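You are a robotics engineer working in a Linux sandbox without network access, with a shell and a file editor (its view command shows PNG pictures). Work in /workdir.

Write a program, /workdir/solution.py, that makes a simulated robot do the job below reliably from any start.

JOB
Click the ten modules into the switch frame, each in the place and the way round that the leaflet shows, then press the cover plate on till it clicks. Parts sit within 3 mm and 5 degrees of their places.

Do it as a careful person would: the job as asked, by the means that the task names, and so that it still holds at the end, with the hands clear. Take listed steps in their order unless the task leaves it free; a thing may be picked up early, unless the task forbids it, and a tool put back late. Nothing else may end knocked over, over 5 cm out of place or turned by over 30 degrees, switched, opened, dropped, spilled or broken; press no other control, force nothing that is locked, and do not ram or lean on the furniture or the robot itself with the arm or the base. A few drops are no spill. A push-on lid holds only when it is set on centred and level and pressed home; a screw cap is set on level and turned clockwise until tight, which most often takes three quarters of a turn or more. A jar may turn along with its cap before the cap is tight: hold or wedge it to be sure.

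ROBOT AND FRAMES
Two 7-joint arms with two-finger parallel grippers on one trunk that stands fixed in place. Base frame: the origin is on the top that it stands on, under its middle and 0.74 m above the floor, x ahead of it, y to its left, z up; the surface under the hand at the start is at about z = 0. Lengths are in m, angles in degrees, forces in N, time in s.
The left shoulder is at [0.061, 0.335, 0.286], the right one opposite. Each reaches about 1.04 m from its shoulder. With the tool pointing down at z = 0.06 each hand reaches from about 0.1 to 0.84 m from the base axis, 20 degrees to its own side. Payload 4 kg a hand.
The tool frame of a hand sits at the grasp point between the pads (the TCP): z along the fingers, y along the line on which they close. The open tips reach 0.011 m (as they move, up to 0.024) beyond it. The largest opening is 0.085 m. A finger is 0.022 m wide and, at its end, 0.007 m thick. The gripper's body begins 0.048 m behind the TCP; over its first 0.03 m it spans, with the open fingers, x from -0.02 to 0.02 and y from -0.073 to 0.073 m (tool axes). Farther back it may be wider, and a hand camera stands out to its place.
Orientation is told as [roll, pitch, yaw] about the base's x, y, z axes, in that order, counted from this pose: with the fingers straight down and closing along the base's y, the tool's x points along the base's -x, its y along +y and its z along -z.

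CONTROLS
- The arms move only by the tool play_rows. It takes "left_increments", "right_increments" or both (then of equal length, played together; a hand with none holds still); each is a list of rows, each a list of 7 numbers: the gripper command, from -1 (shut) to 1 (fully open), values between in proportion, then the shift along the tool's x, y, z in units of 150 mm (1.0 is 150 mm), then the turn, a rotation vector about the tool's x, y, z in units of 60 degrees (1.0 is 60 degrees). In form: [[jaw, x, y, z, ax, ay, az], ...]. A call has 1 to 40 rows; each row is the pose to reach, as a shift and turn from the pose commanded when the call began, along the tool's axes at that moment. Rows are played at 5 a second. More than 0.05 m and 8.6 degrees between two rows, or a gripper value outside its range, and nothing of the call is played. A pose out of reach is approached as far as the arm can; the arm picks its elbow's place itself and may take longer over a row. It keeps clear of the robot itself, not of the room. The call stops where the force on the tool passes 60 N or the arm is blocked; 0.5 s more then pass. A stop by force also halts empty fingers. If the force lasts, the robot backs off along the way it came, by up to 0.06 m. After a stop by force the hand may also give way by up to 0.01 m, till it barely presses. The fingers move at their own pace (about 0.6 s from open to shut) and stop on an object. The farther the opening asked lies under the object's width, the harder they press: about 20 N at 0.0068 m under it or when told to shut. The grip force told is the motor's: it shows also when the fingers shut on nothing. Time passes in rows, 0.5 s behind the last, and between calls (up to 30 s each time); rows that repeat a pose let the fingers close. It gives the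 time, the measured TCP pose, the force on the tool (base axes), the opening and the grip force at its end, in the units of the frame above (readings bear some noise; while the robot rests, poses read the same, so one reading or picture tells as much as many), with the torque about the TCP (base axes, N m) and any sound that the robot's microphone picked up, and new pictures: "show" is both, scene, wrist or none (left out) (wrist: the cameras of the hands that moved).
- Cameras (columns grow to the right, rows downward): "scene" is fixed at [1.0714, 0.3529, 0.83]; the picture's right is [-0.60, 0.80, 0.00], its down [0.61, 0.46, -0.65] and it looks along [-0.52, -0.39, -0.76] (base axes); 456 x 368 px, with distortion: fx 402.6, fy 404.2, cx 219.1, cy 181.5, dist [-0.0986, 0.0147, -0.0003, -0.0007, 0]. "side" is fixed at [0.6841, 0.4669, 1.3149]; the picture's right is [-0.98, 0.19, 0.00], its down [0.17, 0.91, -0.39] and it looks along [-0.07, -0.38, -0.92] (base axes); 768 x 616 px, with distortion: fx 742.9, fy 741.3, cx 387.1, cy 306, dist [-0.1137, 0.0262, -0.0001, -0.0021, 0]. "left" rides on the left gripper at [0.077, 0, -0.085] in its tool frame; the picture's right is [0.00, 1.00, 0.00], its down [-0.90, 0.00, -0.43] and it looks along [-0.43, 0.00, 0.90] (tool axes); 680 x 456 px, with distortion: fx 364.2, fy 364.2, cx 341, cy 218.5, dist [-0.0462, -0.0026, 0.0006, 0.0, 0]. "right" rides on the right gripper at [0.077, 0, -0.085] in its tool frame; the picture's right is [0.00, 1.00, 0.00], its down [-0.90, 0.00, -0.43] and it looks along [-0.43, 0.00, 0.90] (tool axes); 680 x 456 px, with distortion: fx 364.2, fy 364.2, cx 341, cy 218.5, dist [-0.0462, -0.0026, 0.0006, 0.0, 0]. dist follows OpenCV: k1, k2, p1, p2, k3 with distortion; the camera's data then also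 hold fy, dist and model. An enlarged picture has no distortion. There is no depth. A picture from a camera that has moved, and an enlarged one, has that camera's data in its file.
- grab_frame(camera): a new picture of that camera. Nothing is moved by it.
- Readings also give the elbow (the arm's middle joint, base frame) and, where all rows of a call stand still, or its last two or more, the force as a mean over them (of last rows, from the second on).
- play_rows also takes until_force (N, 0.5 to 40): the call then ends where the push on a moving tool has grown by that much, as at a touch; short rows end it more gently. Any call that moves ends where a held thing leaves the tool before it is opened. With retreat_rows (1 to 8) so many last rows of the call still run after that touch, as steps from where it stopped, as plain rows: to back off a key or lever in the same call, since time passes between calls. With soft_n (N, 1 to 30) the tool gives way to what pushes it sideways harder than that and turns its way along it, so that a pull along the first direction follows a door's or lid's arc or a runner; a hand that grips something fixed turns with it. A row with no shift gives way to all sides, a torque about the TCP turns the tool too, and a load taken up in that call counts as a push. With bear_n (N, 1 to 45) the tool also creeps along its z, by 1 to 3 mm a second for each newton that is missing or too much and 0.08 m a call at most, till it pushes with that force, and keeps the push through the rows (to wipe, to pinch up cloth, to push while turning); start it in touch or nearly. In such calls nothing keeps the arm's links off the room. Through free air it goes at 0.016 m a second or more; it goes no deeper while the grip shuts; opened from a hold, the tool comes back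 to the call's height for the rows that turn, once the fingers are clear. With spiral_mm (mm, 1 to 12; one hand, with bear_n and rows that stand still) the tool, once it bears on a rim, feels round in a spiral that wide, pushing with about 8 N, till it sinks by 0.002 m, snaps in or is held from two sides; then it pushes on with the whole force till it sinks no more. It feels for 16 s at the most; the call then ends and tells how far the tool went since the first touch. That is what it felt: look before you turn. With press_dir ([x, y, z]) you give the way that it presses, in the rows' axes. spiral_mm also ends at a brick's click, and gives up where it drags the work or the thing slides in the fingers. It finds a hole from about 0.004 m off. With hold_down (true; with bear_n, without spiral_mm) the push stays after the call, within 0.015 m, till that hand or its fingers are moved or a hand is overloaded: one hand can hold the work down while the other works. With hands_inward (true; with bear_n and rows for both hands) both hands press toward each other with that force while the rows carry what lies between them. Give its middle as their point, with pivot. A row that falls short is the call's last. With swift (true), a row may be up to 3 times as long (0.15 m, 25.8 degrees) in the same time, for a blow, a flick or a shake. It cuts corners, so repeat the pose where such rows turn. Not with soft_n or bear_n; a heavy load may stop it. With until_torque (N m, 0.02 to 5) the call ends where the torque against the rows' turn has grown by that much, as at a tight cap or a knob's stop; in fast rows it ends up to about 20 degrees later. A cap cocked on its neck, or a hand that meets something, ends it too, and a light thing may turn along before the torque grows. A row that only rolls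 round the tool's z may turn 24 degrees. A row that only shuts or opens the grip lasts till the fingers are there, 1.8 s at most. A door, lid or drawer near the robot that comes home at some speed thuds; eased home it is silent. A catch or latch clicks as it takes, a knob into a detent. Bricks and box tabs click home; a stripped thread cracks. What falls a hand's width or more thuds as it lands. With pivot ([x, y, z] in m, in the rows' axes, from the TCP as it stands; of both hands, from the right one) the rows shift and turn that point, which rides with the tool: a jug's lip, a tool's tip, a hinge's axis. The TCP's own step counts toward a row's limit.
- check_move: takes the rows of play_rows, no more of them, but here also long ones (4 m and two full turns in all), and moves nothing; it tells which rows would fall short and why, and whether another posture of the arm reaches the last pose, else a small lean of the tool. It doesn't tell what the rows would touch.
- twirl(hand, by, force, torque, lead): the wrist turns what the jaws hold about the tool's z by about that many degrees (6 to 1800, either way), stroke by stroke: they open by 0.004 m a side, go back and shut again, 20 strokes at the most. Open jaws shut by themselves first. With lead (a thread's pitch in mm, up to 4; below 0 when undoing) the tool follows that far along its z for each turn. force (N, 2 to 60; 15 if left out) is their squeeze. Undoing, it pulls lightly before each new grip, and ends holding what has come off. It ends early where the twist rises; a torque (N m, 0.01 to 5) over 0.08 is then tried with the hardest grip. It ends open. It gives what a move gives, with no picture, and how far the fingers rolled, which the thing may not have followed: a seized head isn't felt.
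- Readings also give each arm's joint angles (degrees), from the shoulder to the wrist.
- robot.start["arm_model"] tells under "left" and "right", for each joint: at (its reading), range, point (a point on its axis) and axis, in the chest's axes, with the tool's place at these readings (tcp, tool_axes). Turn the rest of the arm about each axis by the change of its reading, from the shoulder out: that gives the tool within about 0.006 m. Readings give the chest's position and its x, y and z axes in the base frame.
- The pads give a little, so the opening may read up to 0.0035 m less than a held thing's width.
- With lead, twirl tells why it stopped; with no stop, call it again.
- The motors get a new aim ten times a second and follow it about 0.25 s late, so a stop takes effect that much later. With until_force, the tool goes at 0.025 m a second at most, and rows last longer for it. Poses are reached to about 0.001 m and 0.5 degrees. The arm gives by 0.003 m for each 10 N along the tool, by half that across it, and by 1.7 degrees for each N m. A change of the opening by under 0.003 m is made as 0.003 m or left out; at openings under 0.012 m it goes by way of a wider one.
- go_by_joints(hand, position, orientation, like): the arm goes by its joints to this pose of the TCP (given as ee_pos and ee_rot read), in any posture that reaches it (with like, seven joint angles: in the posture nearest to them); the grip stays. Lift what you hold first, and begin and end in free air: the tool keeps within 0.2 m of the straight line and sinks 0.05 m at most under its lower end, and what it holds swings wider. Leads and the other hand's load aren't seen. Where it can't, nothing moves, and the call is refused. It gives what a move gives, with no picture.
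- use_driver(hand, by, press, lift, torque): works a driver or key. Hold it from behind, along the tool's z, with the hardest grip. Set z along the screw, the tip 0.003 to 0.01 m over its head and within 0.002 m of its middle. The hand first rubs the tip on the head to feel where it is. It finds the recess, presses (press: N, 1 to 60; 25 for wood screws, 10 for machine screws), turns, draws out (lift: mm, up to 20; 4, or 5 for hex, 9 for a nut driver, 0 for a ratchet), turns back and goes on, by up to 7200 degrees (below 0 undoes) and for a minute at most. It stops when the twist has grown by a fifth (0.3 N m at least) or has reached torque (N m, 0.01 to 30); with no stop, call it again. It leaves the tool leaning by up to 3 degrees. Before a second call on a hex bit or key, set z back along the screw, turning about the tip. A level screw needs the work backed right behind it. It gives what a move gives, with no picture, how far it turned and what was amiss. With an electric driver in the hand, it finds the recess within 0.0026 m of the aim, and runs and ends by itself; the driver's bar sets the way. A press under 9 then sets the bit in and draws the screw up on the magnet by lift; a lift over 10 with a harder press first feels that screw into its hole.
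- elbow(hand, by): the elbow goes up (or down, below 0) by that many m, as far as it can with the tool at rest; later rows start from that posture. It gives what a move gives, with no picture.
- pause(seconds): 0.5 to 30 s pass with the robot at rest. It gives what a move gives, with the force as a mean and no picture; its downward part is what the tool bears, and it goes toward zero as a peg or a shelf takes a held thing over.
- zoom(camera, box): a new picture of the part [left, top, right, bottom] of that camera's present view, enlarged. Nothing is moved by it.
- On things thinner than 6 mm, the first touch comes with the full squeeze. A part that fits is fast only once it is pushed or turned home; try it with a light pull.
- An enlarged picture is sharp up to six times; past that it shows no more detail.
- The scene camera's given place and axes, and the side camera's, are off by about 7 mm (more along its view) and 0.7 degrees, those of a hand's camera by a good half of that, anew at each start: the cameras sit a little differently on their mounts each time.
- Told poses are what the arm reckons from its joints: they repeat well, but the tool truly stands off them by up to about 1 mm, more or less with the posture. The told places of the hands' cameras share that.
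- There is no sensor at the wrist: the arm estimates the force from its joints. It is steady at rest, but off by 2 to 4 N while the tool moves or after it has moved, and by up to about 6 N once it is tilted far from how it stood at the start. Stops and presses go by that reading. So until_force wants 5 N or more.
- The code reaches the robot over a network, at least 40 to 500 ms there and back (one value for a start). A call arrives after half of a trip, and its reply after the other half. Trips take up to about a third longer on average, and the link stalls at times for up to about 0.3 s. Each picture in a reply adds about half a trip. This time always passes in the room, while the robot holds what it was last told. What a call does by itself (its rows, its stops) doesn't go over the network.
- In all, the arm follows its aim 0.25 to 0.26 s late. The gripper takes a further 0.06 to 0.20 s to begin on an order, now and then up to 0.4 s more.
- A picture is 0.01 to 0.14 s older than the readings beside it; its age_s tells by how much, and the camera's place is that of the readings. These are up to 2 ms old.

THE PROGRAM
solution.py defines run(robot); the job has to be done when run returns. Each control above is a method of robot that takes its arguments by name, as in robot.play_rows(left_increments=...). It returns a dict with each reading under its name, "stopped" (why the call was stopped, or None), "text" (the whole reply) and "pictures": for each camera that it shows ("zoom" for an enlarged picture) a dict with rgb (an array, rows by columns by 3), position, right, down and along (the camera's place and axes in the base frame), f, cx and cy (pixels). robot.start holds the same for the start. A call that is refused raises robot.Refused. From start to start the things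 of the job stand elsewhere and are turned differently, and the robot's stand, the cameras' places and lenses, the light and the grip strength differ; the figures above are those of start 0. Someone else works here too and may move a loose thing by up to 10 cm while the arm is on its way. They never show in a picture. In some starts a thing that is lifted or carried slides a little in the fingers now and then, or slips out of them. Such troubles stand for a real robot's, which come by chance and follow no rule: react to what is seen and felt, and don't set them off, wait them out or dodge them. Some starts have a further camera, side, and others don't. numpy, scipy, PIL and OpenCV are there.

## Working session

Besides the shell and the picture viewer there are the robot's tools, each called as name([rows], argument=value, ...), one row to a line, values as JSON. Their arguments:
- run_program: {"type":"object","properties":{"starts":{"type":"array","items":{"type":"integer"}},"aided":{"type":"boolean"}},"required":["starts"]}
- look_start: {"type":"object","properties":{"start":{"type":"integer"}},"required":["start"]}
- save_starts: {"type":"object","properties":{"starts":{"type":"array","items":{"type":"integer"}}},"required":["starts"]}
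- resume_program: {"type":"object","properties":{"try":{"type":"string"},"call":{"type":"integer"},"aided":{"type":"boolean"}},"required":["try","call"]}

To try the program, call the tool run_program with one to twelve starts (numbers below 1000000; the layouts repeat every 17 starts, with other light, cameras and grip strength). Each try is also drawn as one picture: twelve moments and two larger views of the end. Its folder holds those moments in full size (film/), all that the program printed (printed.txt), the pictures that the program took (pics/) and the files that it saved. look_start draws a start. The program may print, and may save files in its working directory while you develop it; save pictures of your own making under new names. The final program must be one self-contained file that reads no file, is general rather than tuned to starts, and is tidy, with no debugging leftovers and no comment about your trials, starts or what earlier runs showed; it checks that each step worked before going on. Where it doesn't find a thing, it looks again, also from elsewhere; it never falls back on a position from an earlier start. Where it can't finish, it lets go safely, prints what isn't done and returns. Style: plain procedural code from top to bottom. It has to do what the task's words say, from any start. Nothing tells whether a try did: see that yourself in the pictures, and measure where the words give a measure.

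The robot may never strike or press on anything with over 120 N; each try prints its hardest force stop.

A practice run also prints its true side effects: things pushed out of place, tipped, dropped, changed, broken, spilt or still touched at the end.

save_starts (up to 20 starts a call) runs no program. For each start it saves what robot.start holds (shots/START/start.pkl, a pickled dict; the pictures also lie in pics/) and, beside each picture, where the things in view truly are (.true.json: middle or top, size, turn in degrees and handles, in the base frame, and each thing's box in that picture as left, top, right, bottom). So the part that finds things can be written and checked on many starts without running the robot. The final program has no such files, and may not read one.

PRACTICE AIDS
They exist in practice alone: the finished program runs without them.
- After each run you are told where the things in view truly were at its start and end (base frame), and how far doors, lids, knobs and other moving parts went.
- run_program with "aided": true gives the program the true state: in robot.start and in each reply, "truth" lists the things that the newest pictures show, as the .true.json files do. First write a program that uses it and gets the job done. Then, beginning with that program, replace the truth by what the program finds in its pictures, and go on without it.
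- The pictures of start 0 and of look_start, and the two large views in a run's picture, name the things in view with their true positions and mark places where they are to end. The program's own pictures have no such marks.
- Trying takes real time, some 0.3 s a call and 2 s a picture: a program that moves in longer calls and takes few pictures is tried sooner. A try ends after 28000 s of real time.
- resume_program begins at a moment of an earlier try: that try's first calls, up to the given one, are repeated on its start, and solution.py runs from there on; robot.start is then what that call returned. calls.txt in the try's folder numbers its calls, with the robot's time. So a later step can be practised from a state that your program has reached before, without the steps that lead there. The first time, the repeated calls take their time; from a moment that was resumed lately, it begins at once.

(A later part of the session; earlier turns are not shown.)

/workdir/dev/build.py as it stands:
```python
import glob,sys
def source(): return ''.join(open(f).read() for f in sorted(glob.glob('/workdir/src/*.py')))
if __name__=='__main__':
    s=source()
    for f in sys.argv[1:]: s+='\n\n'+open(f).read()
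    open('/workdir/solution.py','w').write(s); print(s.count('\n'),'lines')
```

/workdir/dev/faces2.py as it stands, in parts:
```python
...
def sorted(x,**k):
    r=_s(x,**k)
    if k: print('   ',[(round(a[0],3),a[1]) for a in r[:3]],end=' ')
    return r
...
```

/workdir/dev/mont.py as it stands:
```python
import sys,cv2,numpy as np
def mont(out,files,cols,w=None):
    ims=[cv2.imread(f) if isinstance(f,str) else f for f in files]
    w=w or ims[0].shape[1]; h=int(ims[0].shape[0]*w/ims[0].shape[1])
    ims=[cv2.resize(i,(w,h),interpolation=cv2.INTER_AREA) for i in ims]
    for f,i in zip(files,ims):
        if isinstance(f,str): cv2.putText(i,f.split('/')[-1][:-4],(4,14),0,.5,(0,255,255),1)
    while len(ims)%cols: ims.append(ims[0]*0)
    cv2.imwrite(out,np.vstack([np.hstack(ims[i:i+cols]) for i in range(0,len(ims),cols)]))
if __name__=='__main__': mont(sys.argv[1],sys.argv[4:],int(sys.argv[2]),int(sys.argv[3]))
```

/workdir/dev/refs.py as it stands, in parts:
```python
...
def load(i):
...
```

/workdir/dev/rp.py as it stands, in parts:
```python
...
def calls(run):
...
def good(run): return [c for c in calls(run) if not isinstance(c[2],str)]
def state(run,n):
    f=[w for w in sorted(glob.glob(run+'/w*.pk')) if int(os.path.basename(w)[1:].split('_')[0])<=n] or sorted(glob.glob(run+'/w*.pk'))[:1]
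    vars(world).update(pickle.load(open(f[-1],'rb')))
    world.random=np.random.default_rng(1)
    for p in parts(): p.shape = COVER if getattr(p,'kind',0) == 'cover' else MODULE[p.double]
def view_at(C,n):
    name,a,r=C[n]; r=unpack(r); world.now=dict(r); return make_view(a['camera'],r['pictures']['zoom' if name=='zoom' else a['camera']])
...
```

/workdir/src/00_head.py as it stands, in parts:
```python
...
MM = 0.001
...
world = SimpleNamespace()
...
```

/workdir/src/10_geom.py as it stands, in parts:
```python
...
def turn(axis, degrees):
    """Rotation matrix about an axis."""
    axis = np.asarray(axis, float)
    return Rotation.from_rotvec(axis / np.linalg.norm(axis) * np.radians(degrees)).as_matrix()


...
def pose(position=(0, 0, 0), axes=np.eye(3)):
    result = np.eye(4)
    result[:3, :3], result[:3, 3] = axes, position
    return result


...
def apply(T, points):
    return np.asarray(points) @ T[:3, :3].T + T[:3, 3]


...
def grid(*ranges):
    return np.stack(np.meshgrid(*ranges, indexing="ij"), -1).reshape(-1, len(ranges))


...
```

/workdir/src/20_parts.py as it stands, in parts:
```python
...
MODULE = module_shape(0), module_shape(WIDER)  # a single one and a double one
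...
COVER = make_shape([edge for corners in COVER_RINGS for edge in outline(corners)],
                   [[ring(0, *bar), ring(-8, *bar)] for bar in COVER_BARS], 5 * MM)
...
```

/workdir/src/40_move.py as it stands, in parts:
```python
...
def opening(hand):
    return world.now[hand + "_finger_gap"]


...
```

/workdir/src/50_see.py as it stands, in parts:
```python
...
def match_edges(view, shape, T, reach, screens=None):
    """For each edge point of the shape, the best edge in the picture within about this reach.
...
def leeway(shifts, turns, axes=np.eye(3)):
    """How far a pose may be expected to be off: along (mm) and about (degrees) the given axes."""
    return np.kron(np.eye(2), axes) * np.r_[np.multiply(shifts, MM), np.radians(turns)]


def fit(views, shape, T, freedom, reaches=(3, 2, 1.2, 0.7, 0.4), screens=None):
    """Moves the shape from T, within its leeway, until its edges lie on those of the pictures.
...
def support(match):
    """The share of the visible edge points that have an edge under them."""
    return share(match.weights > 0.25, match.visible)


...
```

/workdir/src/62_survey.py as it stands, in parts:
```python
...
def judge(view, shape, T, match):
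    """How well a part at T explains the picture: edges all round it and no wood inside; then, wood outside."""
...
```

View /tmp/m1.png

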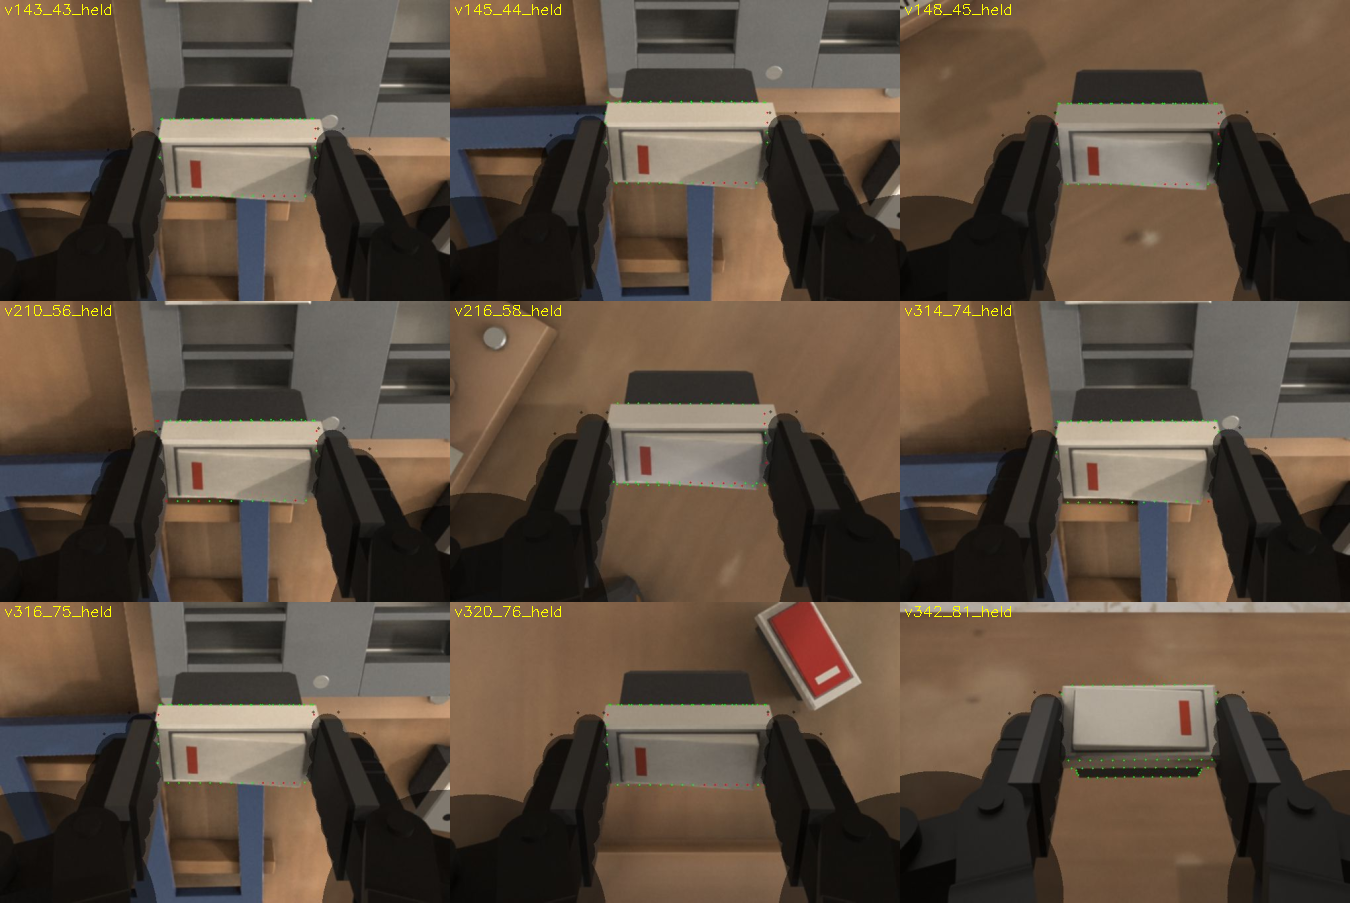

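```bash
cd /workdir && cat dev/rp.py; cat dev/st.py; cat dev/ed.py; grep -h "held:" runs/021_*/log.txt | awk '{print $NF}' | sort | uniq -c; grep "held:" runs/02[01]_*/log.txt runs/01[789]_*/log.txt | grep -v " 1$" | cut -c1-170
```

```text
import sys,pickle,glob,os
from build import source
exec(compile(source(),'src','exec'))
np.set_printoptions(legacy='1.25', suppress=True, linewidth=200)
def calls(run):
    out=[]; now={}
    with open(run+'/calls.pk','rb') as f:
        while True:
            try:
                n,a,r=pickle.load(f)
                if not isinstance(r,str): r=now=dict(now,**r)
                out.append((n,a,r))
            except EOFError: return out
def unpack(r): return dict(r,pictures={c:dict(p,rgb=cv2.imdecode(p['rgb'],1)) for c,p in r['pictures'].items()})
def good(run): return [c for c in calls(run) if not isinstance(c[2],str)]
def state(run,n):
    f=[w for w in sorted(glob.glob(run+'/w*.pk')) if int(os.path.basename(w)[1:].split('_')[0])<=n] or sorted(glob.glob(run+'/w*.pk'))[:1]
    vars(world).update(pickle.load(open(f[-1],'rb')))
    world.random=np.random.default_rng(1)
    for p in parts(): p.shape = COVER if getattr(p,'kind',0) == 'cover' else MODULE[p.double]
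def view_at(C,n):
    name,a,r=C[n]; r=unpack(r); world.now=dict(r); return make_view(a['camera'],r['pictures']['zoom' if name=='zoom' else a['camera']])
def draw(view,items=()):
    im = np.uint8(np.clip(view.rgb[:, :, ::-1] * (110 / np.median(view.rgb.max(2))) ** .7, 0, 255)); im[view.open == 0] //= 2
    for shape,T in items:
        m=match_edges(view,shape,T,.0005)
        for u,v,w in zip(m.pixels,m.visible,m.weights):
            if v: cv2.circle(im,u.round().astype(int).tolist(),1,(0,255,0) if w>.25 else (0,0,255),-1)
    return im
import sys,glob,re,collections
for d in sorted(glob.glob('/workdir/runs/%s*'%sys.argv[1])):
    s=open(d+'/log.txt').read(); c=collections.Counter(re.findall(r'SETBACK (.*)',s)); last=s.strip().split('\n')[-1]
    print(d.split('/')[-1], last[:100], 'left tool:',s.count('left the tool'), 'unheard:', len(re.findall(r'CLICK.*(False|True 3)',s)), dict(c))
def sub(f,a,b):
    f='/workdir/'+f; s=open(f).read(); assert s.count(a)==1,(f,s.count(a),a); open(f,'w').write(s.replace(a,b))
    255 1
     23 166
runs/021_start43/log.txt:[143 329s] held: slip [1.1 0.2 4.4] [  0.  -35.6   0. ] True like 0.90 sup 0.88 gap 0.0444 166
runs/021_start43/log.txt:[145 336s] held: slip [ 0.3  0.2 -0.1] [-0.   0.6  0.1] True like 0.84 sup 0.87 gap 0.0444 166
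runs/021_start43/log.txt:[210 474s] held: slip [ 3.3 -0.1 -0.1] [ -0.1 -34.4   0.3] True like 0.85 sup 0.86 gap 0.0444 166
runs/021_start43/log.txt:[212 481s] held: slip [-1.8  0.2  3.7] [-0.1 -1.9  0.2] True like 0.84 sup 0.88 gap 0.0444 166
runs/021_start43/log.txt:[216 493s] held: slip [ 1.1 -0.2 -0.5] [ -0.3 -15.1   0.3] True like 0.85 sup 0.81 gap 0.0444 166
runs/021_start43/log.txt:[314 709s] held: slip [ 3.3  0.2 -0.8] [  0.1 -34.8  -0. ] True like 0.94 sup 0.98 gap 0.0444 166
runs/021_start43/log.txt:[316 717s] held: slip [-1.8 -0.   3.9] [-0.1 -2.   0.2] True like 0.87 sup 0.88 gap 0.0444 166
runs/021_start44/log.txt:[174 421s] held: slip [ 3.4  0.  -0.1] [ -0.1 -34.4   0.2] True like 0.91 sup 0.92 gap 0.0444 166
runs/021_start44/log.txt:[179 434s] held: slip [-2.4 -0.1  3.4] [-0.1 -0.1 -0. ] True like 0.86 sup 0.84 gap 0.0444 166
runs/021_start44/log.txt:[282 676s] held: slip [ 0.1 -0.1  2.6] [ 0.  -3.7  0. ] True like 0.99 sup 1.00 gap 0.0444 166
runs/021_start44/log.txt:[375 908s] held: slip [-1.6  0.6  3.6] [-0.1 24.7  0.3] True like 0.98 sup 1.00 gap 0.0444 166
runs/021_start44/log.txt:[390 952s] held: slip [1.6 0.1 4.5] [-0.   0.1  0. ] True like 1.00 sup 0.97 gap 0.0444 166
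runs/021_start51/log.txt:[236 500s] held: slip [-0.4  0.4  1.4] [ 0.1  3.7 -0. ] True like 1.00 sup 0.81 gap 0.0443 166
runs/021_start51/log.txt:[329 694s] held: slip [-8.4 -0.2  9. ] [ 0.  22.2 -0.1] True like 0.94 sup 0.97 gap 0.0443 166
runs/021_start51/log.txt:[431 909s] held: slip [ 1.1 -0.7  2.7] [-0.1 -0.8 -0.2] True like 1.00 sup 1.00 gap 0.0443 166
runs/021_start53/log.txt:[108 244s] held: slip [-0.8 -0.1  2.1] [ 0.  -1.8 -0.1] True like 0.70 sup 1.00 gap 0.0445 166
runs/021_start53/log.txt:[127 281s] held: slip [-0.6  0.9  3. ] [ 0.1 -3.3 -0.2] True like 0.99 sup 1.00 gap 0.0445 166
runs/021_start53/log.txt:[199 429s] held: slip [-1.4  1.4  0.8] [ 0.2 -5.  -0. ] True like 1.00 sup 0.99 gap 0.0445 166
runs/021_start53/log.txt:[316 638s] held: slip [ 1.8 -0.9  0.7] [-0.1 -2.6 -0. ] True like 0.98 sup 1.00 gap 0.0445 166
runs/021_start53/log.txt:[438 862s] held: slip [0.6 0.4 2.8] [ 0.1 -0.7 -0.1] True like 1.00 sup 1.00 gap 0.0445 166
runs/021_start65/log.txt:[124 299s] held: slip [0.4 0.5 0.1] [-0.1 -0.1  0.1] True like 0.70 sup 0.95 gap 0.0445 166
runs/021_start67/log.txt:[126 275s] held: slip [-1.2 -0.3  5. ] [-0.  23.4 -0.1] True like 0.94 sup 1.00 gap 0.0443 166
runs/021_start84/log.txt:[401 910s] held: slip [-0.3  0.5  0.7] [ 0.1 -0.4 -0.1] True like 0.70 sup 0.98 gap 0.0445 166
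runs/017_start11/log.txt:[615 1831s] held: slip [0.  0.3 3.6] [-0.   3.1  0. ] True like 0.96 sup 0.90 gap 0.0443 166
runs/017_start12/log.txt:[108 243s] held: slip [-0.8 -0.1  2.3] [ 0.1  2.1 -0.1] True like 1.00 sup 1.00 gap 0.0445 166
runs/017_start13/log.txt:[133 282s] held: slip [0.3 0.5 1.9] [ 0.  -2.5  0. ] True like 0.70 sup 1.00 gap 0.0443 166
runs/017_start13/log.txt:[151 319s] held: slip [ 4.2  0.3 -1.3] [  0.  -29.3   0. ] True like 0.98 sup 1.00 gap 0.0443 166
runs/017_start13/log.txt:[273 540s] held: slip [-0.6  0.4  1. ] [ 0.2 -1.  -0.1] True like 1.00 sup 0.67 gap 0.0443 166
runs/017_start14/log.txt:[338 658s] held: slip [0.6 0.4 3.7] [  0.1 -29.5  -0.2] True like 0.95 sup 0.96 gap 0.0444 166
runs/017_start15/log.txt:[120 305s] held: slip [-0.4 -1.  -0.5] [-0.   0.   0.1] True like 0.70 sup 1.00 gap 0.0445 166
runs/017_start15/log.txt:[158 390s] held: slip [-1.   0.5  0.7] [0.  4.3 0. ] True like 0.94 sup 0.97 gap 0.0445 166
runs/018_start21/log.txt:[151 361s] held: slip [-1.8  0.   5.8] [ 0.  14.5 -0. ] True like 0.99 sup 1.00 gap 0.0444 166
runs/018_start21/log.txt:[523 1011s] held: slip [-2.2  0.   1.3] [  0.1 -20.   -0. ] True like 1.00 sup 1.00 gap 0.0444 166
runs/018_start21/log.txt:[551 1060s] held: slip [ 1.1 -0.1 -2.9] [ -0.1 -12.8   0.1] True like 0.98 sup 1.00 gap 0.0444 166
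runs/018_start21/log.txt:[612 1175s] held: slip [-0.6  0.9  4.4] [ 0.1 -4.6 -0.1] True like 1.00 sup 1.00 gap 0.0444 166
runs/018_start21/log.txt:[803 1587s] held: slip [0.1 0.  3.2] [0.1 0.3 0.1] True like 1.00 sup 0.95 gap 0.0444 166
runs/018_start22/log.txt:[297 581s] held: slip [ 0.4  0.7 -0.1] [ 0.1 -0.8 -0.1] True like 0.70 sup 0.98 gap 0.0444 166
runs/018_start22/log.txt:[364 708s] held: slip [ 0.7  0.8 -0.1] [ 0.2 -0.8 -0.2] True like 0.70 sup 1.00 gap 0.0444 166
runs/018_start22/log.txt:[518 951s] held: slip [-4.2 -0.1  3.7] [  0.1 -24.4  -0.1] True like 0.88 sup 0.98 gap 0.0444 166
runs/018_start22/log.txt:[520 957s] held: slip [ 1.3 -0.2 -3.5] [-0.1 24.9  0. ] True like 0.96 sup 0.99 gap 0.0444 166
runs/018_start24/log.txt:[277 530s] held: slip [2.3 0.2 0.1] [  0.1 -31.6  -0.1] True like 0.90 sup 0.94 gap 0.0444 166
runs/018_start25/log.txt:[165 338s] held: slip [-0.2  0.7  3.9] [ 0.2 -7.6 -0.1] True like 0.99 sup 0.92 gap 0.0445 166
runs/018_start25/log.txt:[243 483s] held: slip [-1.6 -1.1  4.9] [-0.2 14.6 -0.1] True like 1.00 sup 1.00 gap 0.0445 166
runs/018_start31/log.txt:[391 1037s] held: slip [-4.4 -0.3  4.2] [-0.  13.6 -0.1] True like 0.97 sup 0.98 gap 0.045 166
runs/019_start26/log.txt:[782 1484s] held: slip [-4.1 -0.3 -0.4] [ -0.2 -23.7   0.4] True like 0.75 sup 0.82 gap 0.0446 166
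runs/019_start26/log.txt:[784 1493s] held: slip [ 0.8  0.2 -2.1] [ -0.3 -11.2   0.4] True like 0.86 sup 0.94 gap 0.0446 166
runs/019_start26/log.txt:[812 1540s] held: slip [ 0.7 -0.5 -0.9] [-0.  27.5 -0.1] True like 0.79 sup 0.65 gap 0.0461 166
runs/019_start26/log.txt:[814 1547s] held: slip [-0.2 -0.3 -0.6] [-0.1 29.1  0.1] True like 0.66 sup 0.65 gap 0.0457 166
runs/019_start26/log.txt:[818 1564s] held: slip [-0. -0.  0.] [-0.  0.  0.] False like 0.54 sup 0.32 gap 0.0457 166
runs/019_start26/log.txt:[1005 1913s] held: slip [-0.1 -0.2  1.4] [-0.1  5.8 -0. ] True like 0.95 sup 1.00 gap 0.0443 166
runs/019_start27/log.txt:[122 272s] held: slip [ 1.7 -0.1  0.5] [ -0.1 -36.5   0.2] True like 0.90 sup 0.92 gap 0.0444 166
runs/019_start27/log.txt:[126 286s] held: slip [-1.9 -0.3  0.3] [ 0.1 36.4 -0.1] True like 0.83 sup 0.87 gap 0.0444 166
runs/019_start27/log.txt:[143 321s] held: slip [-0.9 -0.2  2.6] [-0.   2.9  0. ] True like 0.98 sup 0.99 gap 0.0444 166
runs/019_start27/log.txt:[189 415s] held: slip [-9.1  1.   9.6] [-0.  13.2  0.4] True like 0.96 sup 1.00 gap 0.0444 166
runs/019_start30/log.txt:[220 478s] held: slip [-2.1 -0.1  0.2] [-0.  -1.4  0. ] True like 1.00 sup 1.00 gap 0.0445 166
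runs/019_start30/log.txt:[253 555s] held: slip [0.5 1.2 0.3] [ 0.1 -1.6 -0. ] True like 0.70 sup 0.92 gap 0.0447 166
runs/019_start30/log.txt:[304 676s] held: slip [-0.  -0.3 -0.9] [-0.  -2.4 -0. ] True like 0.70 sup 1.00 gap 0.0445 166
runs/019_start30/log.txt:[382 864s] held: slip [ 0.7 -0.7  0.5] [-0.3 -0.6  0.3] True like 0.70 sup 1.00 gap 0.0447 166
runs/019_start33/log.txt:[156 352s] held: slip [-1.4 -0.5  5.4] [-0.3 25.3  0.1] True like 1.00 sup 1.00 gap 0.0445 166
runs/019_start48/log.txt:[404 903s] held: slip [ 0.9 -1.1  0.1] [-0.2 -1.4  0.1] True like 0.94 sup 0.95 gap 0.0444 166
runs/019_start48/log.txt:[796 1729s] held: slip [-5.9  0.   9. ] [  0.  -32.1  -0.1] True like 0.70 sup 0.75 gap 0.0444 166
runs/019_start48/log.txt:[799 1739s] held: slip [7.8 0.3 4.6] [ 0.1 -5.8  0. ] True like 0.80 sup 0.84 gap 0.0444 166
runs/019_start48/log.txt:[802 1751s] held: slip [ 0.  0. -0.] [ 0.  0. -0.] False like 0.55 sup 0.43 gap 0.0444 166
```

```bash
cd /workdir && mkdir -p /tmp/helds /tmp/x && cat > dev/helds.py <<'E'
import sys,pickle,cv2,os,io,copy,numpy as np
os.environ['OMP_NUM_THREADS']='1'
run=sys.argv[1].rstrip('/')
C=[]
with open(run+'/calls.pk','rb') as f:
    while True:
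        try: C.append(pickle.load(f))
        except EOFError: break
def unpack(r): return dict(r,pictures={c:dict(p,rgb=cv2.imdecode(p['rgb'],1)) for c,p in r['pictures'].items()})
class Robot:
    class Refused(Exception): pass
    def __init__(s): s.start=unpack(C[0][2]); s.i=1
    def __getattr__(s,name):
        def f(**a):
            n,aa,r=C[s.i]; s.i+=1
            assert n==name,(s.i,n,name)
            if isinstance(r,str): raise s.Refused(r)
            return unpack(r)
        return f
G={'__name__':'replay'}
exec(compile(open(run+'/solution.py').read(),'sol','exec'),G)
G['DEV'].log=io.StringIO(); G['show']=lambda *a:None; G['checkpoint']=lambda t:None
out=[]; ml=G['measure_load']; w=G['world']
def measure_load():
    ld=w.load; held=ld.held.copy(); T=G['tool'](ld.hand); r=ml()
    out.append(dict(run=run,n=G['DEV'].n,T=T,held=held,found=ld.held.copy(),kind=ld.part.kind,double=ld.part.double,way=ld.part.way,
        wood=dict(w.wood),wood_colours=dict(w.wood_colours),mount_errors=dict(w.mount_errors),ok=r))
    return r
G['measure_load']=measure_load
G['run'](Robot())
print(run,len(out),G['DEV'].log.getvalue().strip().split('\n')[-1][:100])
pickle.dump(out,open('/tmp/helds/%s.pk'%os.path.basename(run),'wb'))
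E
(ls -d runs/021_* runs/018_* runs/017_* runs/019_start{27,33,48} | OMP_NUM_THREADS=1 OPENBLAS_NUM_THREADS=1 xargs -P2 -n1 python3 dev/helds.py) > /tmp/helds.log 2>&1; cat /tmp/helds.log
```

```text
Still running in the background as job /tmp/bash_jobs.1000/ab3244ebb450 (pid 7509).
```

```bash
cat /tmp/helds.log | cut -c1-200; cd /workdir; python3 dev/mont.py /tmp/m1.png 3 450 runs/021_start84/v450_102_held.jpg runs/021_start84/v451_103_frame.jpg runs/021_start84/v460_104_held.jpg runs/021_start84/v468_106_held.jpg runs/021_start84/v474_108_held.jpg runs/021_start84/v477_109_held.jpg runs/021_start84/v492_111_held.jpg runs/021_start84/v493_112_frame.jpg runs/021_start84/v501_114_seat.jpg
```

```text
CRASH RuntimeError('dev guard')
runs/017_start12 20 [568 1021s] END 1 wall 105 cpu 104
runs/017_start13 28 [621 1072s] END 0 wall 86 cpu 85
CRASH RuntimeError('dev guard')
runs/017_start14 26 [617 1133s] END 2 wall 129 cpu 128
runs/017_start15 25 [598 1214s] END 0 wall 95 cpu 94
runs/017_start18 23 [576 1066s] END 0 wall 83 cpu 83
runs/018_start20 23 [573 1008s] END 0 wall 75 cpu 75
```

View /tmp/m1.png

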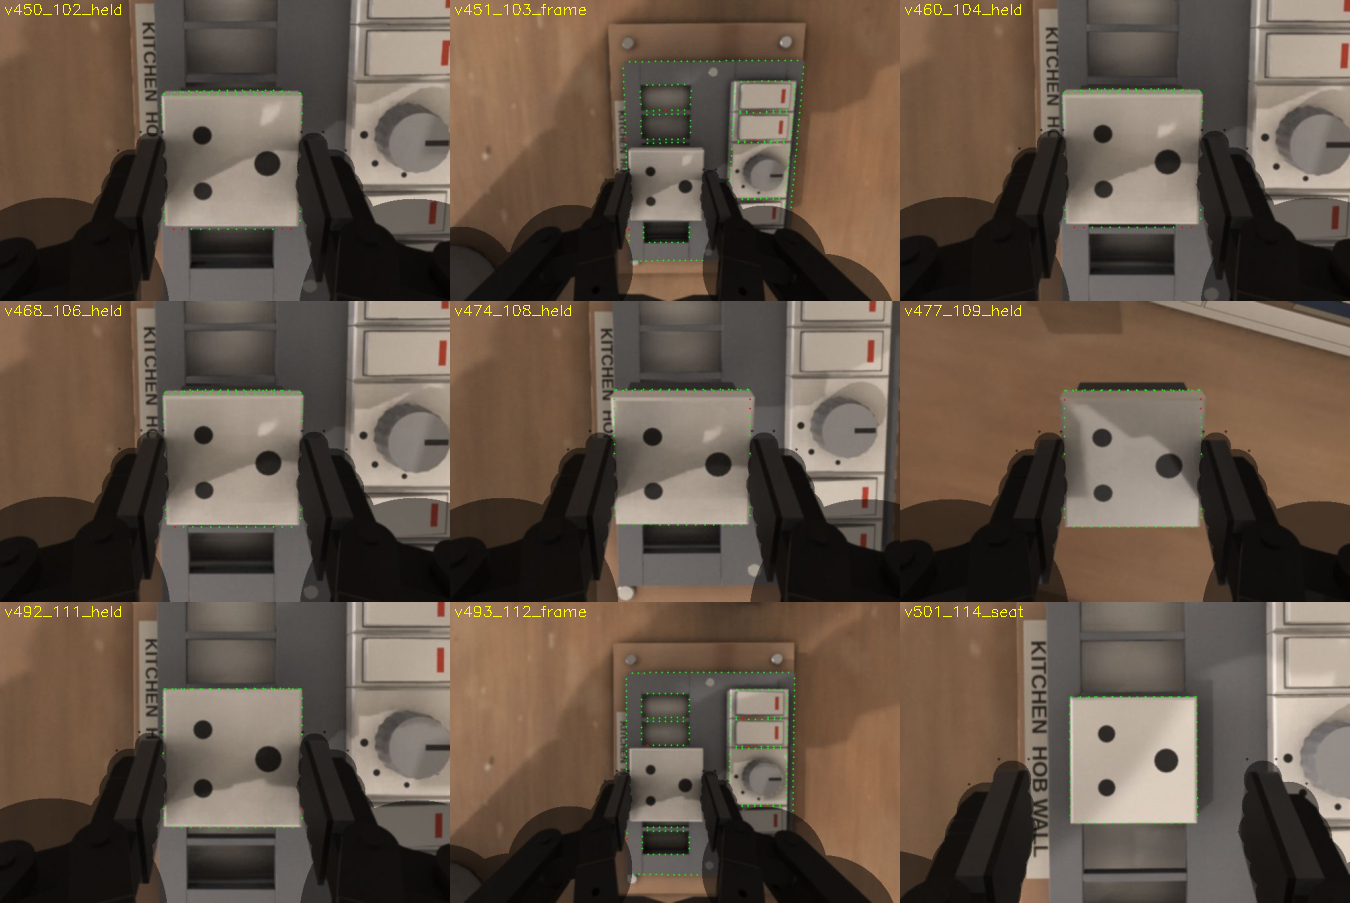

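```bash
cat /tmp/helds.log | cut -c1-200
```

```text
CRASH RuntimeError('dev guard')
runs/017_start12 20 [568 1021s] END 1 wall 105 cpu 104
runs/017_start13 28 [621 1072s] END 0 wall 86 cpu 85
CRASH RuntimeError('dev guard')
runs/017_start14 26 [617 1133s] END 2 wall 129 cpu 128
runs/017_start15 25 [598 1214s] END 0 wall 95 cpu 94
runs/017_start18 23 [576 1066s] END 0 wall 83 cpu 83
runs/018_start20 23 [573 1008s] END 0 wall 75 cpu 75
runs/018_start21 36 [855 1683s] END 0 wall 149 cpu 149
runs/018_start22 28 [617 1097s] END 0 wall 179 cpu 138
runs/018_start23 24 [582 1222s] END 0 wall 139 cpu 116
runs/018_start24 28 [619 1092s] END 0 wall 131 cpu 120
```

```bash
ps aux | grep helds.py | grep -v grep | cut -c1-200
```

```text
agent     7515  0.0  0.0   3528  2412 ?        S    00:13   0:00 xargs -P2 -n1 python3 dev/helds.py
```

```bash
kill 7516; sleep 2; ps aux | grep helds.py | grep -v grep | cut -c1-200; tail -3 /tmp/helds.log
```

```text
agent     7515  0.0  0.0   3528  2412 ?        S    00:13   0:00 xargs -P2 -n1 python3 dev/helds.py
runs/018_start23 24 [582 1222s] END 0 wall 139 cpu 116
runs/018_start24 28 [619 1092s] END 0 wall 131 cpu 120
xargs: python3: terminated by signal 15
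```

```bash
cd /workdir && (ls -d runs/021_* runs/018_start{29,31} runs/019_start{27,33} | OMP_NUM_THREADS=1 OPENBLAS_NUM_THREADS=1 xargs -P2 -n1 timeout 500 python3 dev/helds.py) > /tmp/helds2.log 2>&1; cat /tmp/helds2.log
```

```text
Still running in the background as job /tmp/bash_jobs.1000/9fab09264a3b (pid 7836).
```

```bash
cat /tmp/helds2.log | cut -c1-200; ps aux | grep helds.py | grep -v grep | cut -c1-200
```

```text
runs/018_start29 22 [546 1038s] END 0 wall 165 cpu 100
runs/019_start27 29 [880 1689s] END 0 wall 285 cpu 246
runs/021_start43 38 [760 1578s] END 0 wall 171 cpu 167
CRASH RuntimeError('dev guard')
runs/019_start33 21 [590 1237s] END 7 wall 349 cpu 333
runs/021_start44 30 [681 1508s] END 0 wall 153 cpu 143
runs/021_start45 26 [711 1346s] END 0 wall 93 cpu 93
runs/021_start47 26 [711 1315s] END 0 wall 95 cpu 95
runs/021_start49 23 [575 1080s] END 0 wall 58 cpu 58
runs/021_start51 28 [657 1293s] END 0 wall 123 cpu 121
runs/021_start53 23 [592 1101s] END 0 wall 112 cpu 111
runs/021_start65 26 [605 1295s] END 0 wall 139 cpu 133
agent     7840  0.0  0.0   3528  2416 ?        S    00:33   0:00 xargs -P2 -n1 timeout 500 python3 dev/helds.py
agent     8160  0.0  0.0   7696  3280 ?        S    00:51   0:00 timeout 500 python3 dev/helds.py runs/021_start67
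agent     8201  0.0  0.0   7696  3228 ?        S    00:53   0:00 timeout 500 python3 dev/helds.py runs/021_start84
```

```bash
cd /workdir && sleep 120; cat > dev/heldset.py <<'E'
from rp import *
out=[]
for f in sorted(glob.glob('/tmp/helds/*.pk')):
    E=pickle.load(open(f,'rb')); run=E[0]['run']; C=good(run); state(run,0)
    for e in E:
        if e['n']>=len(C) or C[e['n']][0]!='zoom': continue
        world.mount_errors=e['mount_errors']; v=view_at(C,e['n']); v.log=None; v.rgb=v.rgb.astype(np.float16); e['view']=v; e['gap']=opening(v.camera); out.append(e)
pickle.dump(out,open('/tmp/heldset.pk','wb')); print(len(out), out[0]['view'].rgb.shape)
E
tail -3 /tmp/helds2.log; python3 dev/heldset.py; ls -la /tmp/heldset.pk; free -g
```

```text
runs/021_start65 26 [605 1295s] END 0 wall 139 cpu 133
runs/021_start67 27 [619 1119s] END 0 wall 132 cpu 125
runs/021_start84 31 [656 1372s] END 0 wall 110 cpu 110
635 (455, 680, 3)
-rw-r--r-- 1 agent agent 1375957177 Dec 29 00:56 /tmp/heldset.pk
               total        used        free      shared  buff/cache   available
Mem:               3           0           2           0           0           3
Swap:              0           0           0
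```

```bash
cd /workdir && mkdir -p /tmp/hs && python3 - <<'E'
import pickle
D=pickle.load(open('/tmp/heldset.pk','rb'))
for i,e in enumerate(D): pickle.dump(e,open('/tmp/hs/%03d.pk'%i,'wb'))
E
rm /tmp/heldset.pk
cat > dev/hl.py <<'E'
from rp import *
def load(i):
    e=SimpleNamespace(**pickle.load(open('/tmp/hs/%03d.pk'%i,'rb'))); v=e.view; v.rgb=v.rgb.astype(np.float32); v.log=np.log(v.rgb+15)
    world.wood,world.wood_colours,world.mount_errors=e.wood,e.wood_colours,e.mount_errors
    e.shape=COVER if e.kind=='cover' else MODULE[e.double]; e.i=i; return e
def slip(e,T):
    d=np.linalg.inv(e.T)@T@np.linalg.inv(e.held); c=np.array([0,0,.018])
    s=(apply(d,c)-c)*1e3; return np.round([s[0],s[2],Rotation.from_matrix(d[:3,:3]).as_rotvec(degrees=True)[1]],1)
def tile(e,T,text=''):
    im=np.uint8(np.clip(e.view.rgb[:,:,::-1]*(110/np.median(e.view.rgb.max(2)))**.7,0,255)); m=match_edges(e.view,e.shape,T,.0005)
    for u,v,w in zip(m.pixels,m.visible,m.weights):
        if v: cv2.circle(im,u.round().astype(int).tolist(),2,(0,255,0) if w>.25 else (0,0,255),-1)
    im=im[40:420,150:530].copy(); cv2.putText(im,'%d %s %s'%(e.i,slip(e,T),text),(2,18),0,.6,(0,255,255),2); return im
N=len(glob.glob('/tmp/hs/*.pk'))
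E
cat > /tmp/a.py <<'E'
import sys; sys.path.insert(0,'/workdir/dev')
from hl import *
rows=[]
for i in range(N):
    e=load(i); v=e.view; fr=leeway((2,1,2),(.7,4,.7),e.T[:3,:3])
    T,m=fit([v],e.shape,e.T@e.held,fr,reaches=(2,1.4,1,.6,.4)); j=judge(v,e.shape,T,m)[0]
    rows.append((i,j+support(m)))
    if j+support(m)<=1.72: print(i,e.run[5:],e.n,e.kind,e.way,'%.2f %.2f'%(j,support(m)),m.visible.sum(),slip(e,T),'was',slip(e,e.T@e.found))
pickle.dump(rows,open('/tmp/rows.pk','wb'))
E
python3 /tmp/a.py
```

```text
1 017_start12 108 None side 0.00 1.00 39 [ 0.4 -0.5 -0.7] was [-0.8  2.3  2.1]
23 017_start13 133 None side 0.70 1.00 73 [ 0.3  1.9 -2.5] was [ 0.3  1.9 -2.5]
24 017_start13 151 light switch upright 0.87 0.76 76 [-0.2  0.5  0.5] was [  4.2  -1.3 -29.3]
32 017_start13 273 None side 0.94 0.64 66 [-1.6  1.4  3.5] was [-0.6  1.  -1. ]
61 017_start14 338 light switch upright 0.88 0.80 81 [-1.   2.1  2.9] was [  0.6   3.7 -29.5]
68 017_start14 467 None end 0.82 0.89 37 [-1.7  2.2  1.9] was [-1.7  2.2  1.9]
76 017_start15 120 None side 0.70 1.00 66 [-0.4 -0.5  0. ] was [-0.4 -0.5  0. ]
77 017_start15 138 None side 0.70 1.00 65 [ 0.1 -1.  -0.5] was [ 0.1 -1.  -0.5]
78 017_start15 158 light switch upright 0.82 0.84 77 [-0.5 -0.5  0.2] was [-1.   0.7  4.3]
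149 018_start21 151 None side 0.20 0.48 64 [ 0.5 -0.3  1. ] was [-1.8  5.8 14.5]
164 018_start21 523 charger upright 0.55 0.73 67 [-0.2 -0.7 -1.8] was [ -2.2   1.3 -20. ]
168 018_start21 551 charger upright 0.40 0.50 68 [ 0.3 -0.4 -2.9] was [  1.1  -2.9 -12.8]
172 018_start21 612 power switch upright 0.87 0.75 68 [ 0.4  0.4 -2.2] was [-0.6  4.4 -4.6]
176 018_start21 785 None side 0.93 0.77 61 [0.5 1.3 2. ] was [0.5 1.3 2. ]
177 018_start21 803 charger upright 0.71 0.64 81 [-0.4  2.   2.4] was [0.1 3.2 0.3]
192 018_start22 297 None side 0.70 0.98 64 [ 0.4 -0.1 -0.8] was [ 0.4 -0.1 -0.8]
195 018_start22 364 None side 0.70 1.00 73 [ 0.7 -0.1 -0.8] was [ 0.7 -0.1 -0.8]
201 018_start22 518 charger upright 0.84 0.78 77 [-1.7  1.4  3.7] was [ -4.2   3.7 -24.4]
202 018_start22 520 charger upright 0.55 0.72 53 [-0.1 -0.1 -0.2] was [ 1.3 -3.5 24.9]
243 018_start24 277 light switch upright 0.86 0.78 77 [-0.3  0.8  2.9] was [  2.3   0.1 -31.6]
265 018_start25 165 None side 0.87 0.48 106 [1.2 1.6 1.2] was [-0.2  3.9 -7.6]
269 018_start25 243 None side 0.45 0.70 61 [ 1.5 -2.   4.4] was [-1.6  4.9 14.6]
309 019_start27 122 light switch upright 0.79 0.90 77 [-0.3  0.3  1. ] was [  1.7   0.5 -36.5]
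310 019_start27 126 light switch upright 0.81 0.84 49 [-0.  -0.4 -1.1] was [-1.9  0.3 36.4]
311 019_start27 143 light switch upright 0.78 0.90 78 [0.2 0.7 1.9] was [-0.9  2.6  2.9]
313 019_start27 189 None side 0.33 0.72 65 [0.2 0.4 0.9] was [-9.1  9.6 13.2]
342 019_start33 156 None side 0.20 0.67 64 [-0.4  0.2  4.3] was [-1.4  5.4 25.3]
360 021_start43 143 light switch upright 0.87 0.77 66 [-0.5  0.8  3.1] was [  1.1   4.4 -35.6]
361 021_start43 145 light switch upright 0.83 0.85 54 [ 0.4  0.  -1.3] was [ 0.3 -0.1  0.6]
365 021_start43 210 light switch upright 0.84 0.77 79 [-0.4  0.5  2.6] was [  3.3  -0.1 -34.4]
366 021_start43 212 light switch upright 0.76 0.78 50 [ 0.2  0.3 -2.2] was [-1.8  3.7 -1.9]
367 021_start43 216 light switch upright 0.80 0.81 53 [-0.2 -0.2 -0.6] was [  1.1  -0.5 -15.1]
372 021_start43 314 light switch upright 0.88 0.75 65 [-0.5 -0.1  2.7] was [  3.3  -0.8 -34.8]
373 021_start43 316 light switch upright 0.84 0.85 48 [ 0.4 -0.  -2.3] was [-1.8  3.9 -2. ]
388 021_start43 643 blank upright 0.91 0.79 77 [-0.1 -0.1  2.8] was [-0.1 -0.1  2.8]
399 021_start44 174 light switch upright 0.91 0.75 64 [-0.2 -0.1  2.8] was [  3.4  -0.1 -34.4]
401 021_start44 179 light switch upright 0.82 0.85 48 [-0.2 -0.3 -0.5] was [-2.4  3.4 -0.1]
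407 021_start44 282 light switch upright 0.87 0.75 64 [ 0.4  0.2 -1.4] was [ 0.1  2.6 -3.7]
411 021_start44 375 None side 0.49 0.76 62 [0.6 0.1 3.6] was [-1.6  3.6 24.7]
412 021_start44 390 None side 0.66 0.70 33 [ 0.4 -0.2 -0.8] was [1.6 4.5 0.1]
480 021_start49 152 light switch upright 0.82 0.90 77 [0.  0.4 0.2] was [0.  0.4 0.2]
508 021_start51 236 None side 0.52 0.83 64 [-1.6  1.4 -1.7] was [-0.4  1.4  3.7]
513 021_start51 329 None side 0.15 0.67 63 [-0.   0.2  0.9] was [-8.4  9.  22.2]
518 021_start51 431 socket upright 0.79 0.73 89 [ 1.6 -0.1  0.8] was [ 1.1  2.7 -0.8]
529 021_start53 108 None side 0.69 1.00 61 [-0.3  1.2 -2.1] was [-0.8  2.1 -1.8]
530 021_start53 127 light switch upright 0.87 0.75 65 [ 0.3 -0.6 -1.5] was [-0.6  3.  -3.3]
533 021_start53 199 None side 0.41 0.77 66 [-0.7  0.9  3.9] was [-1.4  0.8 -5. ]
538 021_start53 316 None side 0.84 0.77 60 [1.4 0.5 1.9] was [ 1.8  0.7 -2.6]
543 021_start53 438 charger upright 0.79 0.73 79 [0.3 1.6 2.7] was [ 0.6  2.8 -0.7]
553 021_start65 124 None side 0.70 0.95 61 [ 0.4  0.1 -0.1] was [ 0.4  0.1 -0.1]
579 021_start67 126 None side 0.68 0.75 61 [ 0.1 -0.4  4.5] was [-1.2  5.  23.4]
620 021_start84 401 None side 0.70 0.98 63 [-0.3  0.7 -0.4] was [-0.3  0.7 -0.4]
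```

```bash
cd /workdir && cat > /tmp/b.py <<'E'
import sys; sys.path.insert(0,'/workdir/dev')
from hl import *
from mont import mont
ims=[]
for i in map(int,sys.argv[1:]):
    e=load(i); v=e.view; fr=leeway((2,1,2),(.7,4,.7),e.T[:3,:3])
    T,m=fit([v],e.shape,e.T@e.held,fr,reaches=(2,1.4,1,.6,.4)); ims+=[tile(e,T),tile(e,e.T@e.found)]
mont('/tmp/m1.png',ims,4)
E
python3 /tmp/b.py 24 61 164 201 360 399 518 543
```

```text
(no output)
```

View /tmp/m1.png

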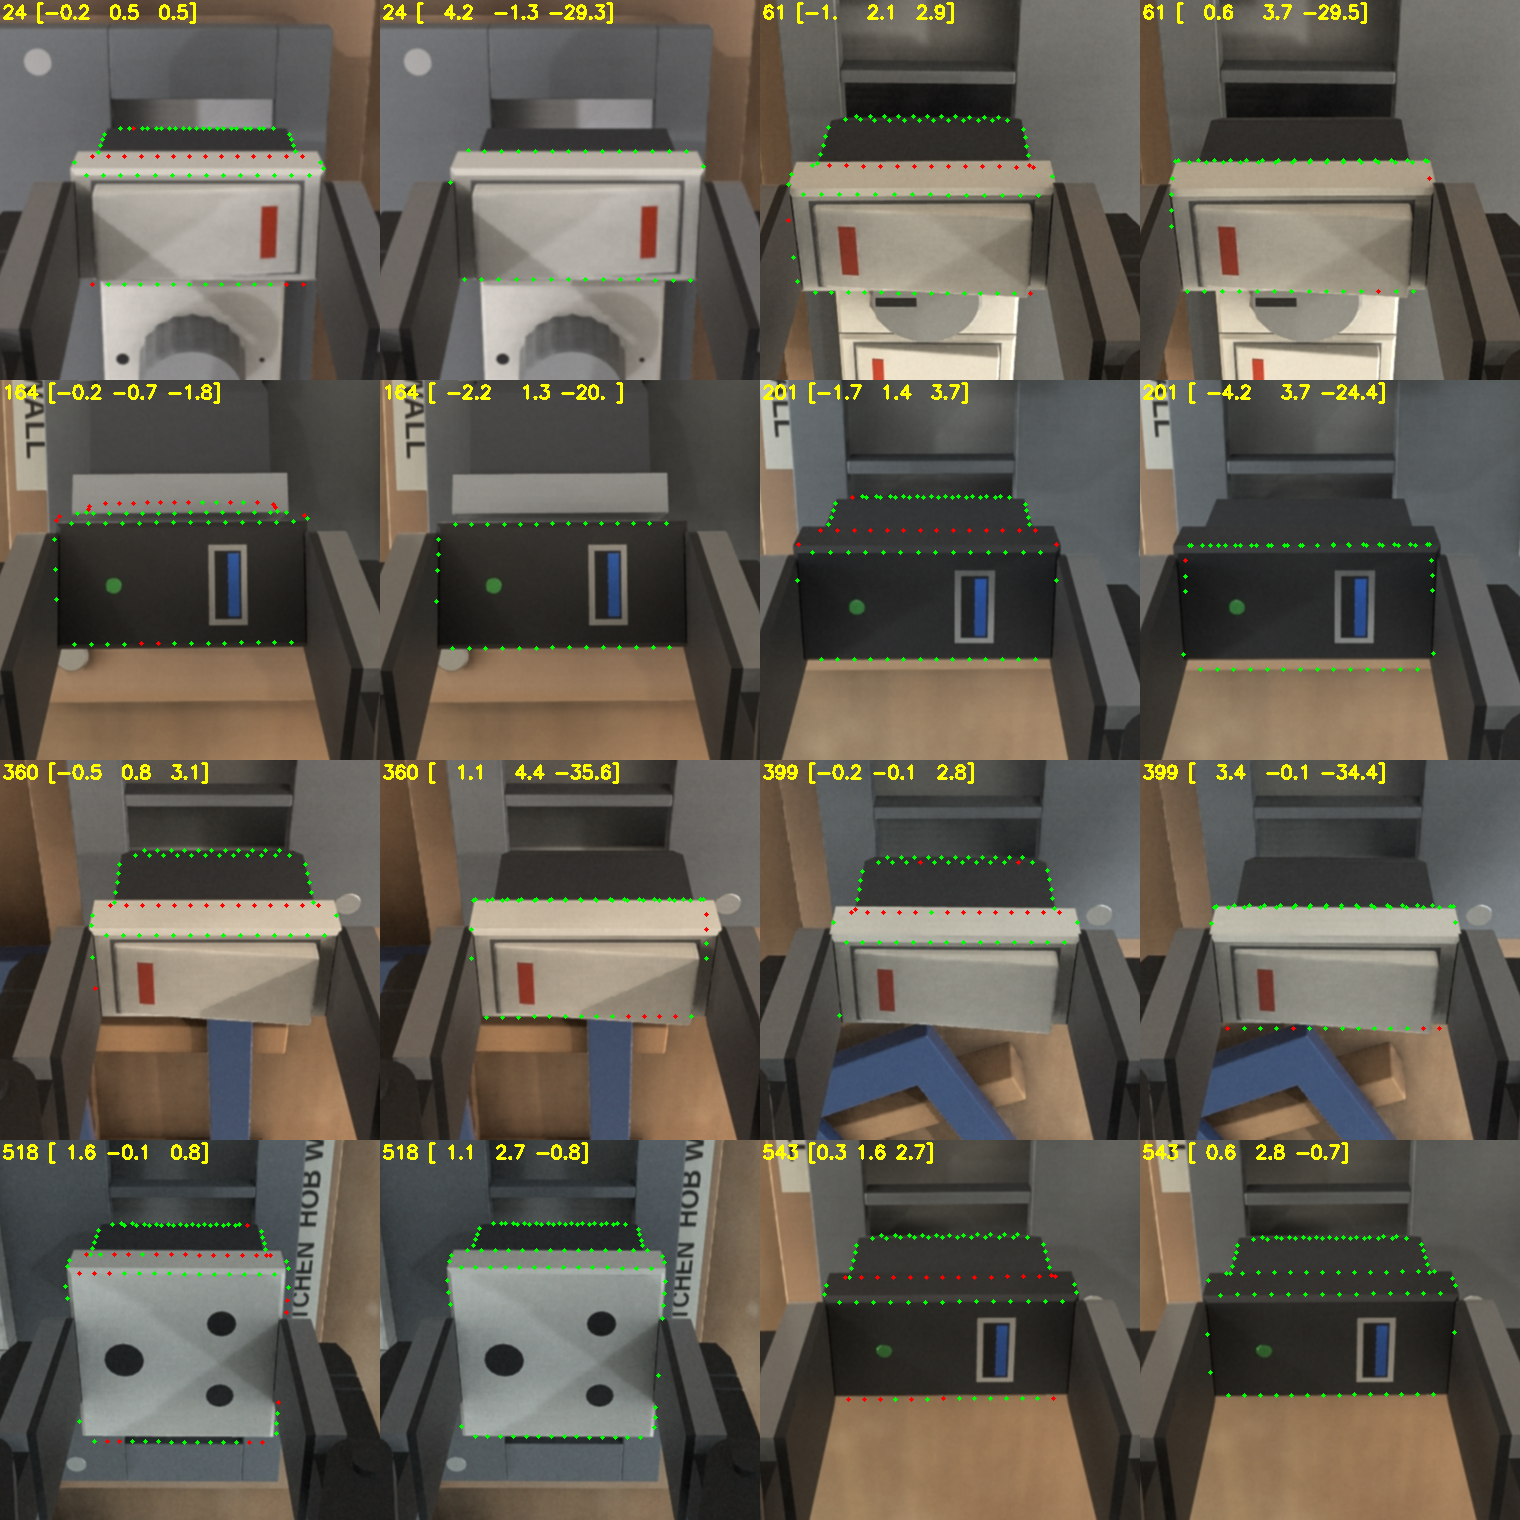

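```bash
cd /workdir && cat > /tmp/c.py <<'E'
import sys; sys.path.insert(0,'/workdir/dev')
from hl import *
rows=pickle.load(open('/tmp/rows.pk','rb'))
sel=[i for i,s in rows if s<=1.72]+[i for i in range(N-32,N) if load(i).kind=='socket']
out={}
for i in sel[int(sys.argv[1])::2]:
    e=load(i); v=e.view; fr=leeway((2,1,2),(.7,4,.7),e.T[:3,:3]); res=[]
    for x,z,a in [(0,0,0)]+list(grid(range(-8,9,4),(0,4,8),range(-30,31,6))):
        ap=pose((x*MM,0,.018+z*MM),turn(Y,a))@pose((0,0,-.018))
        T,m=fit([v],e.shape,e.T@ap@e.held,fr,reaches=(2,1.4,1,.6,.4)); res.append((T,m,judge(v,e.shape,T,m)[0]))
    out[i]=res
pickle.dump(out,open('/tmp/cand%s.pk'%sys.argv[1],'wb'))
E
export OMP_NUM_THREADS=1 OPENBLAS_NUM_THREADS=1; time (python3 /tmp/c.py 0 & python3 /tmp/c.py 1; wait)
```

```text
real	3m3.687s
user	5m41.935s
sys	0m5.972s
```

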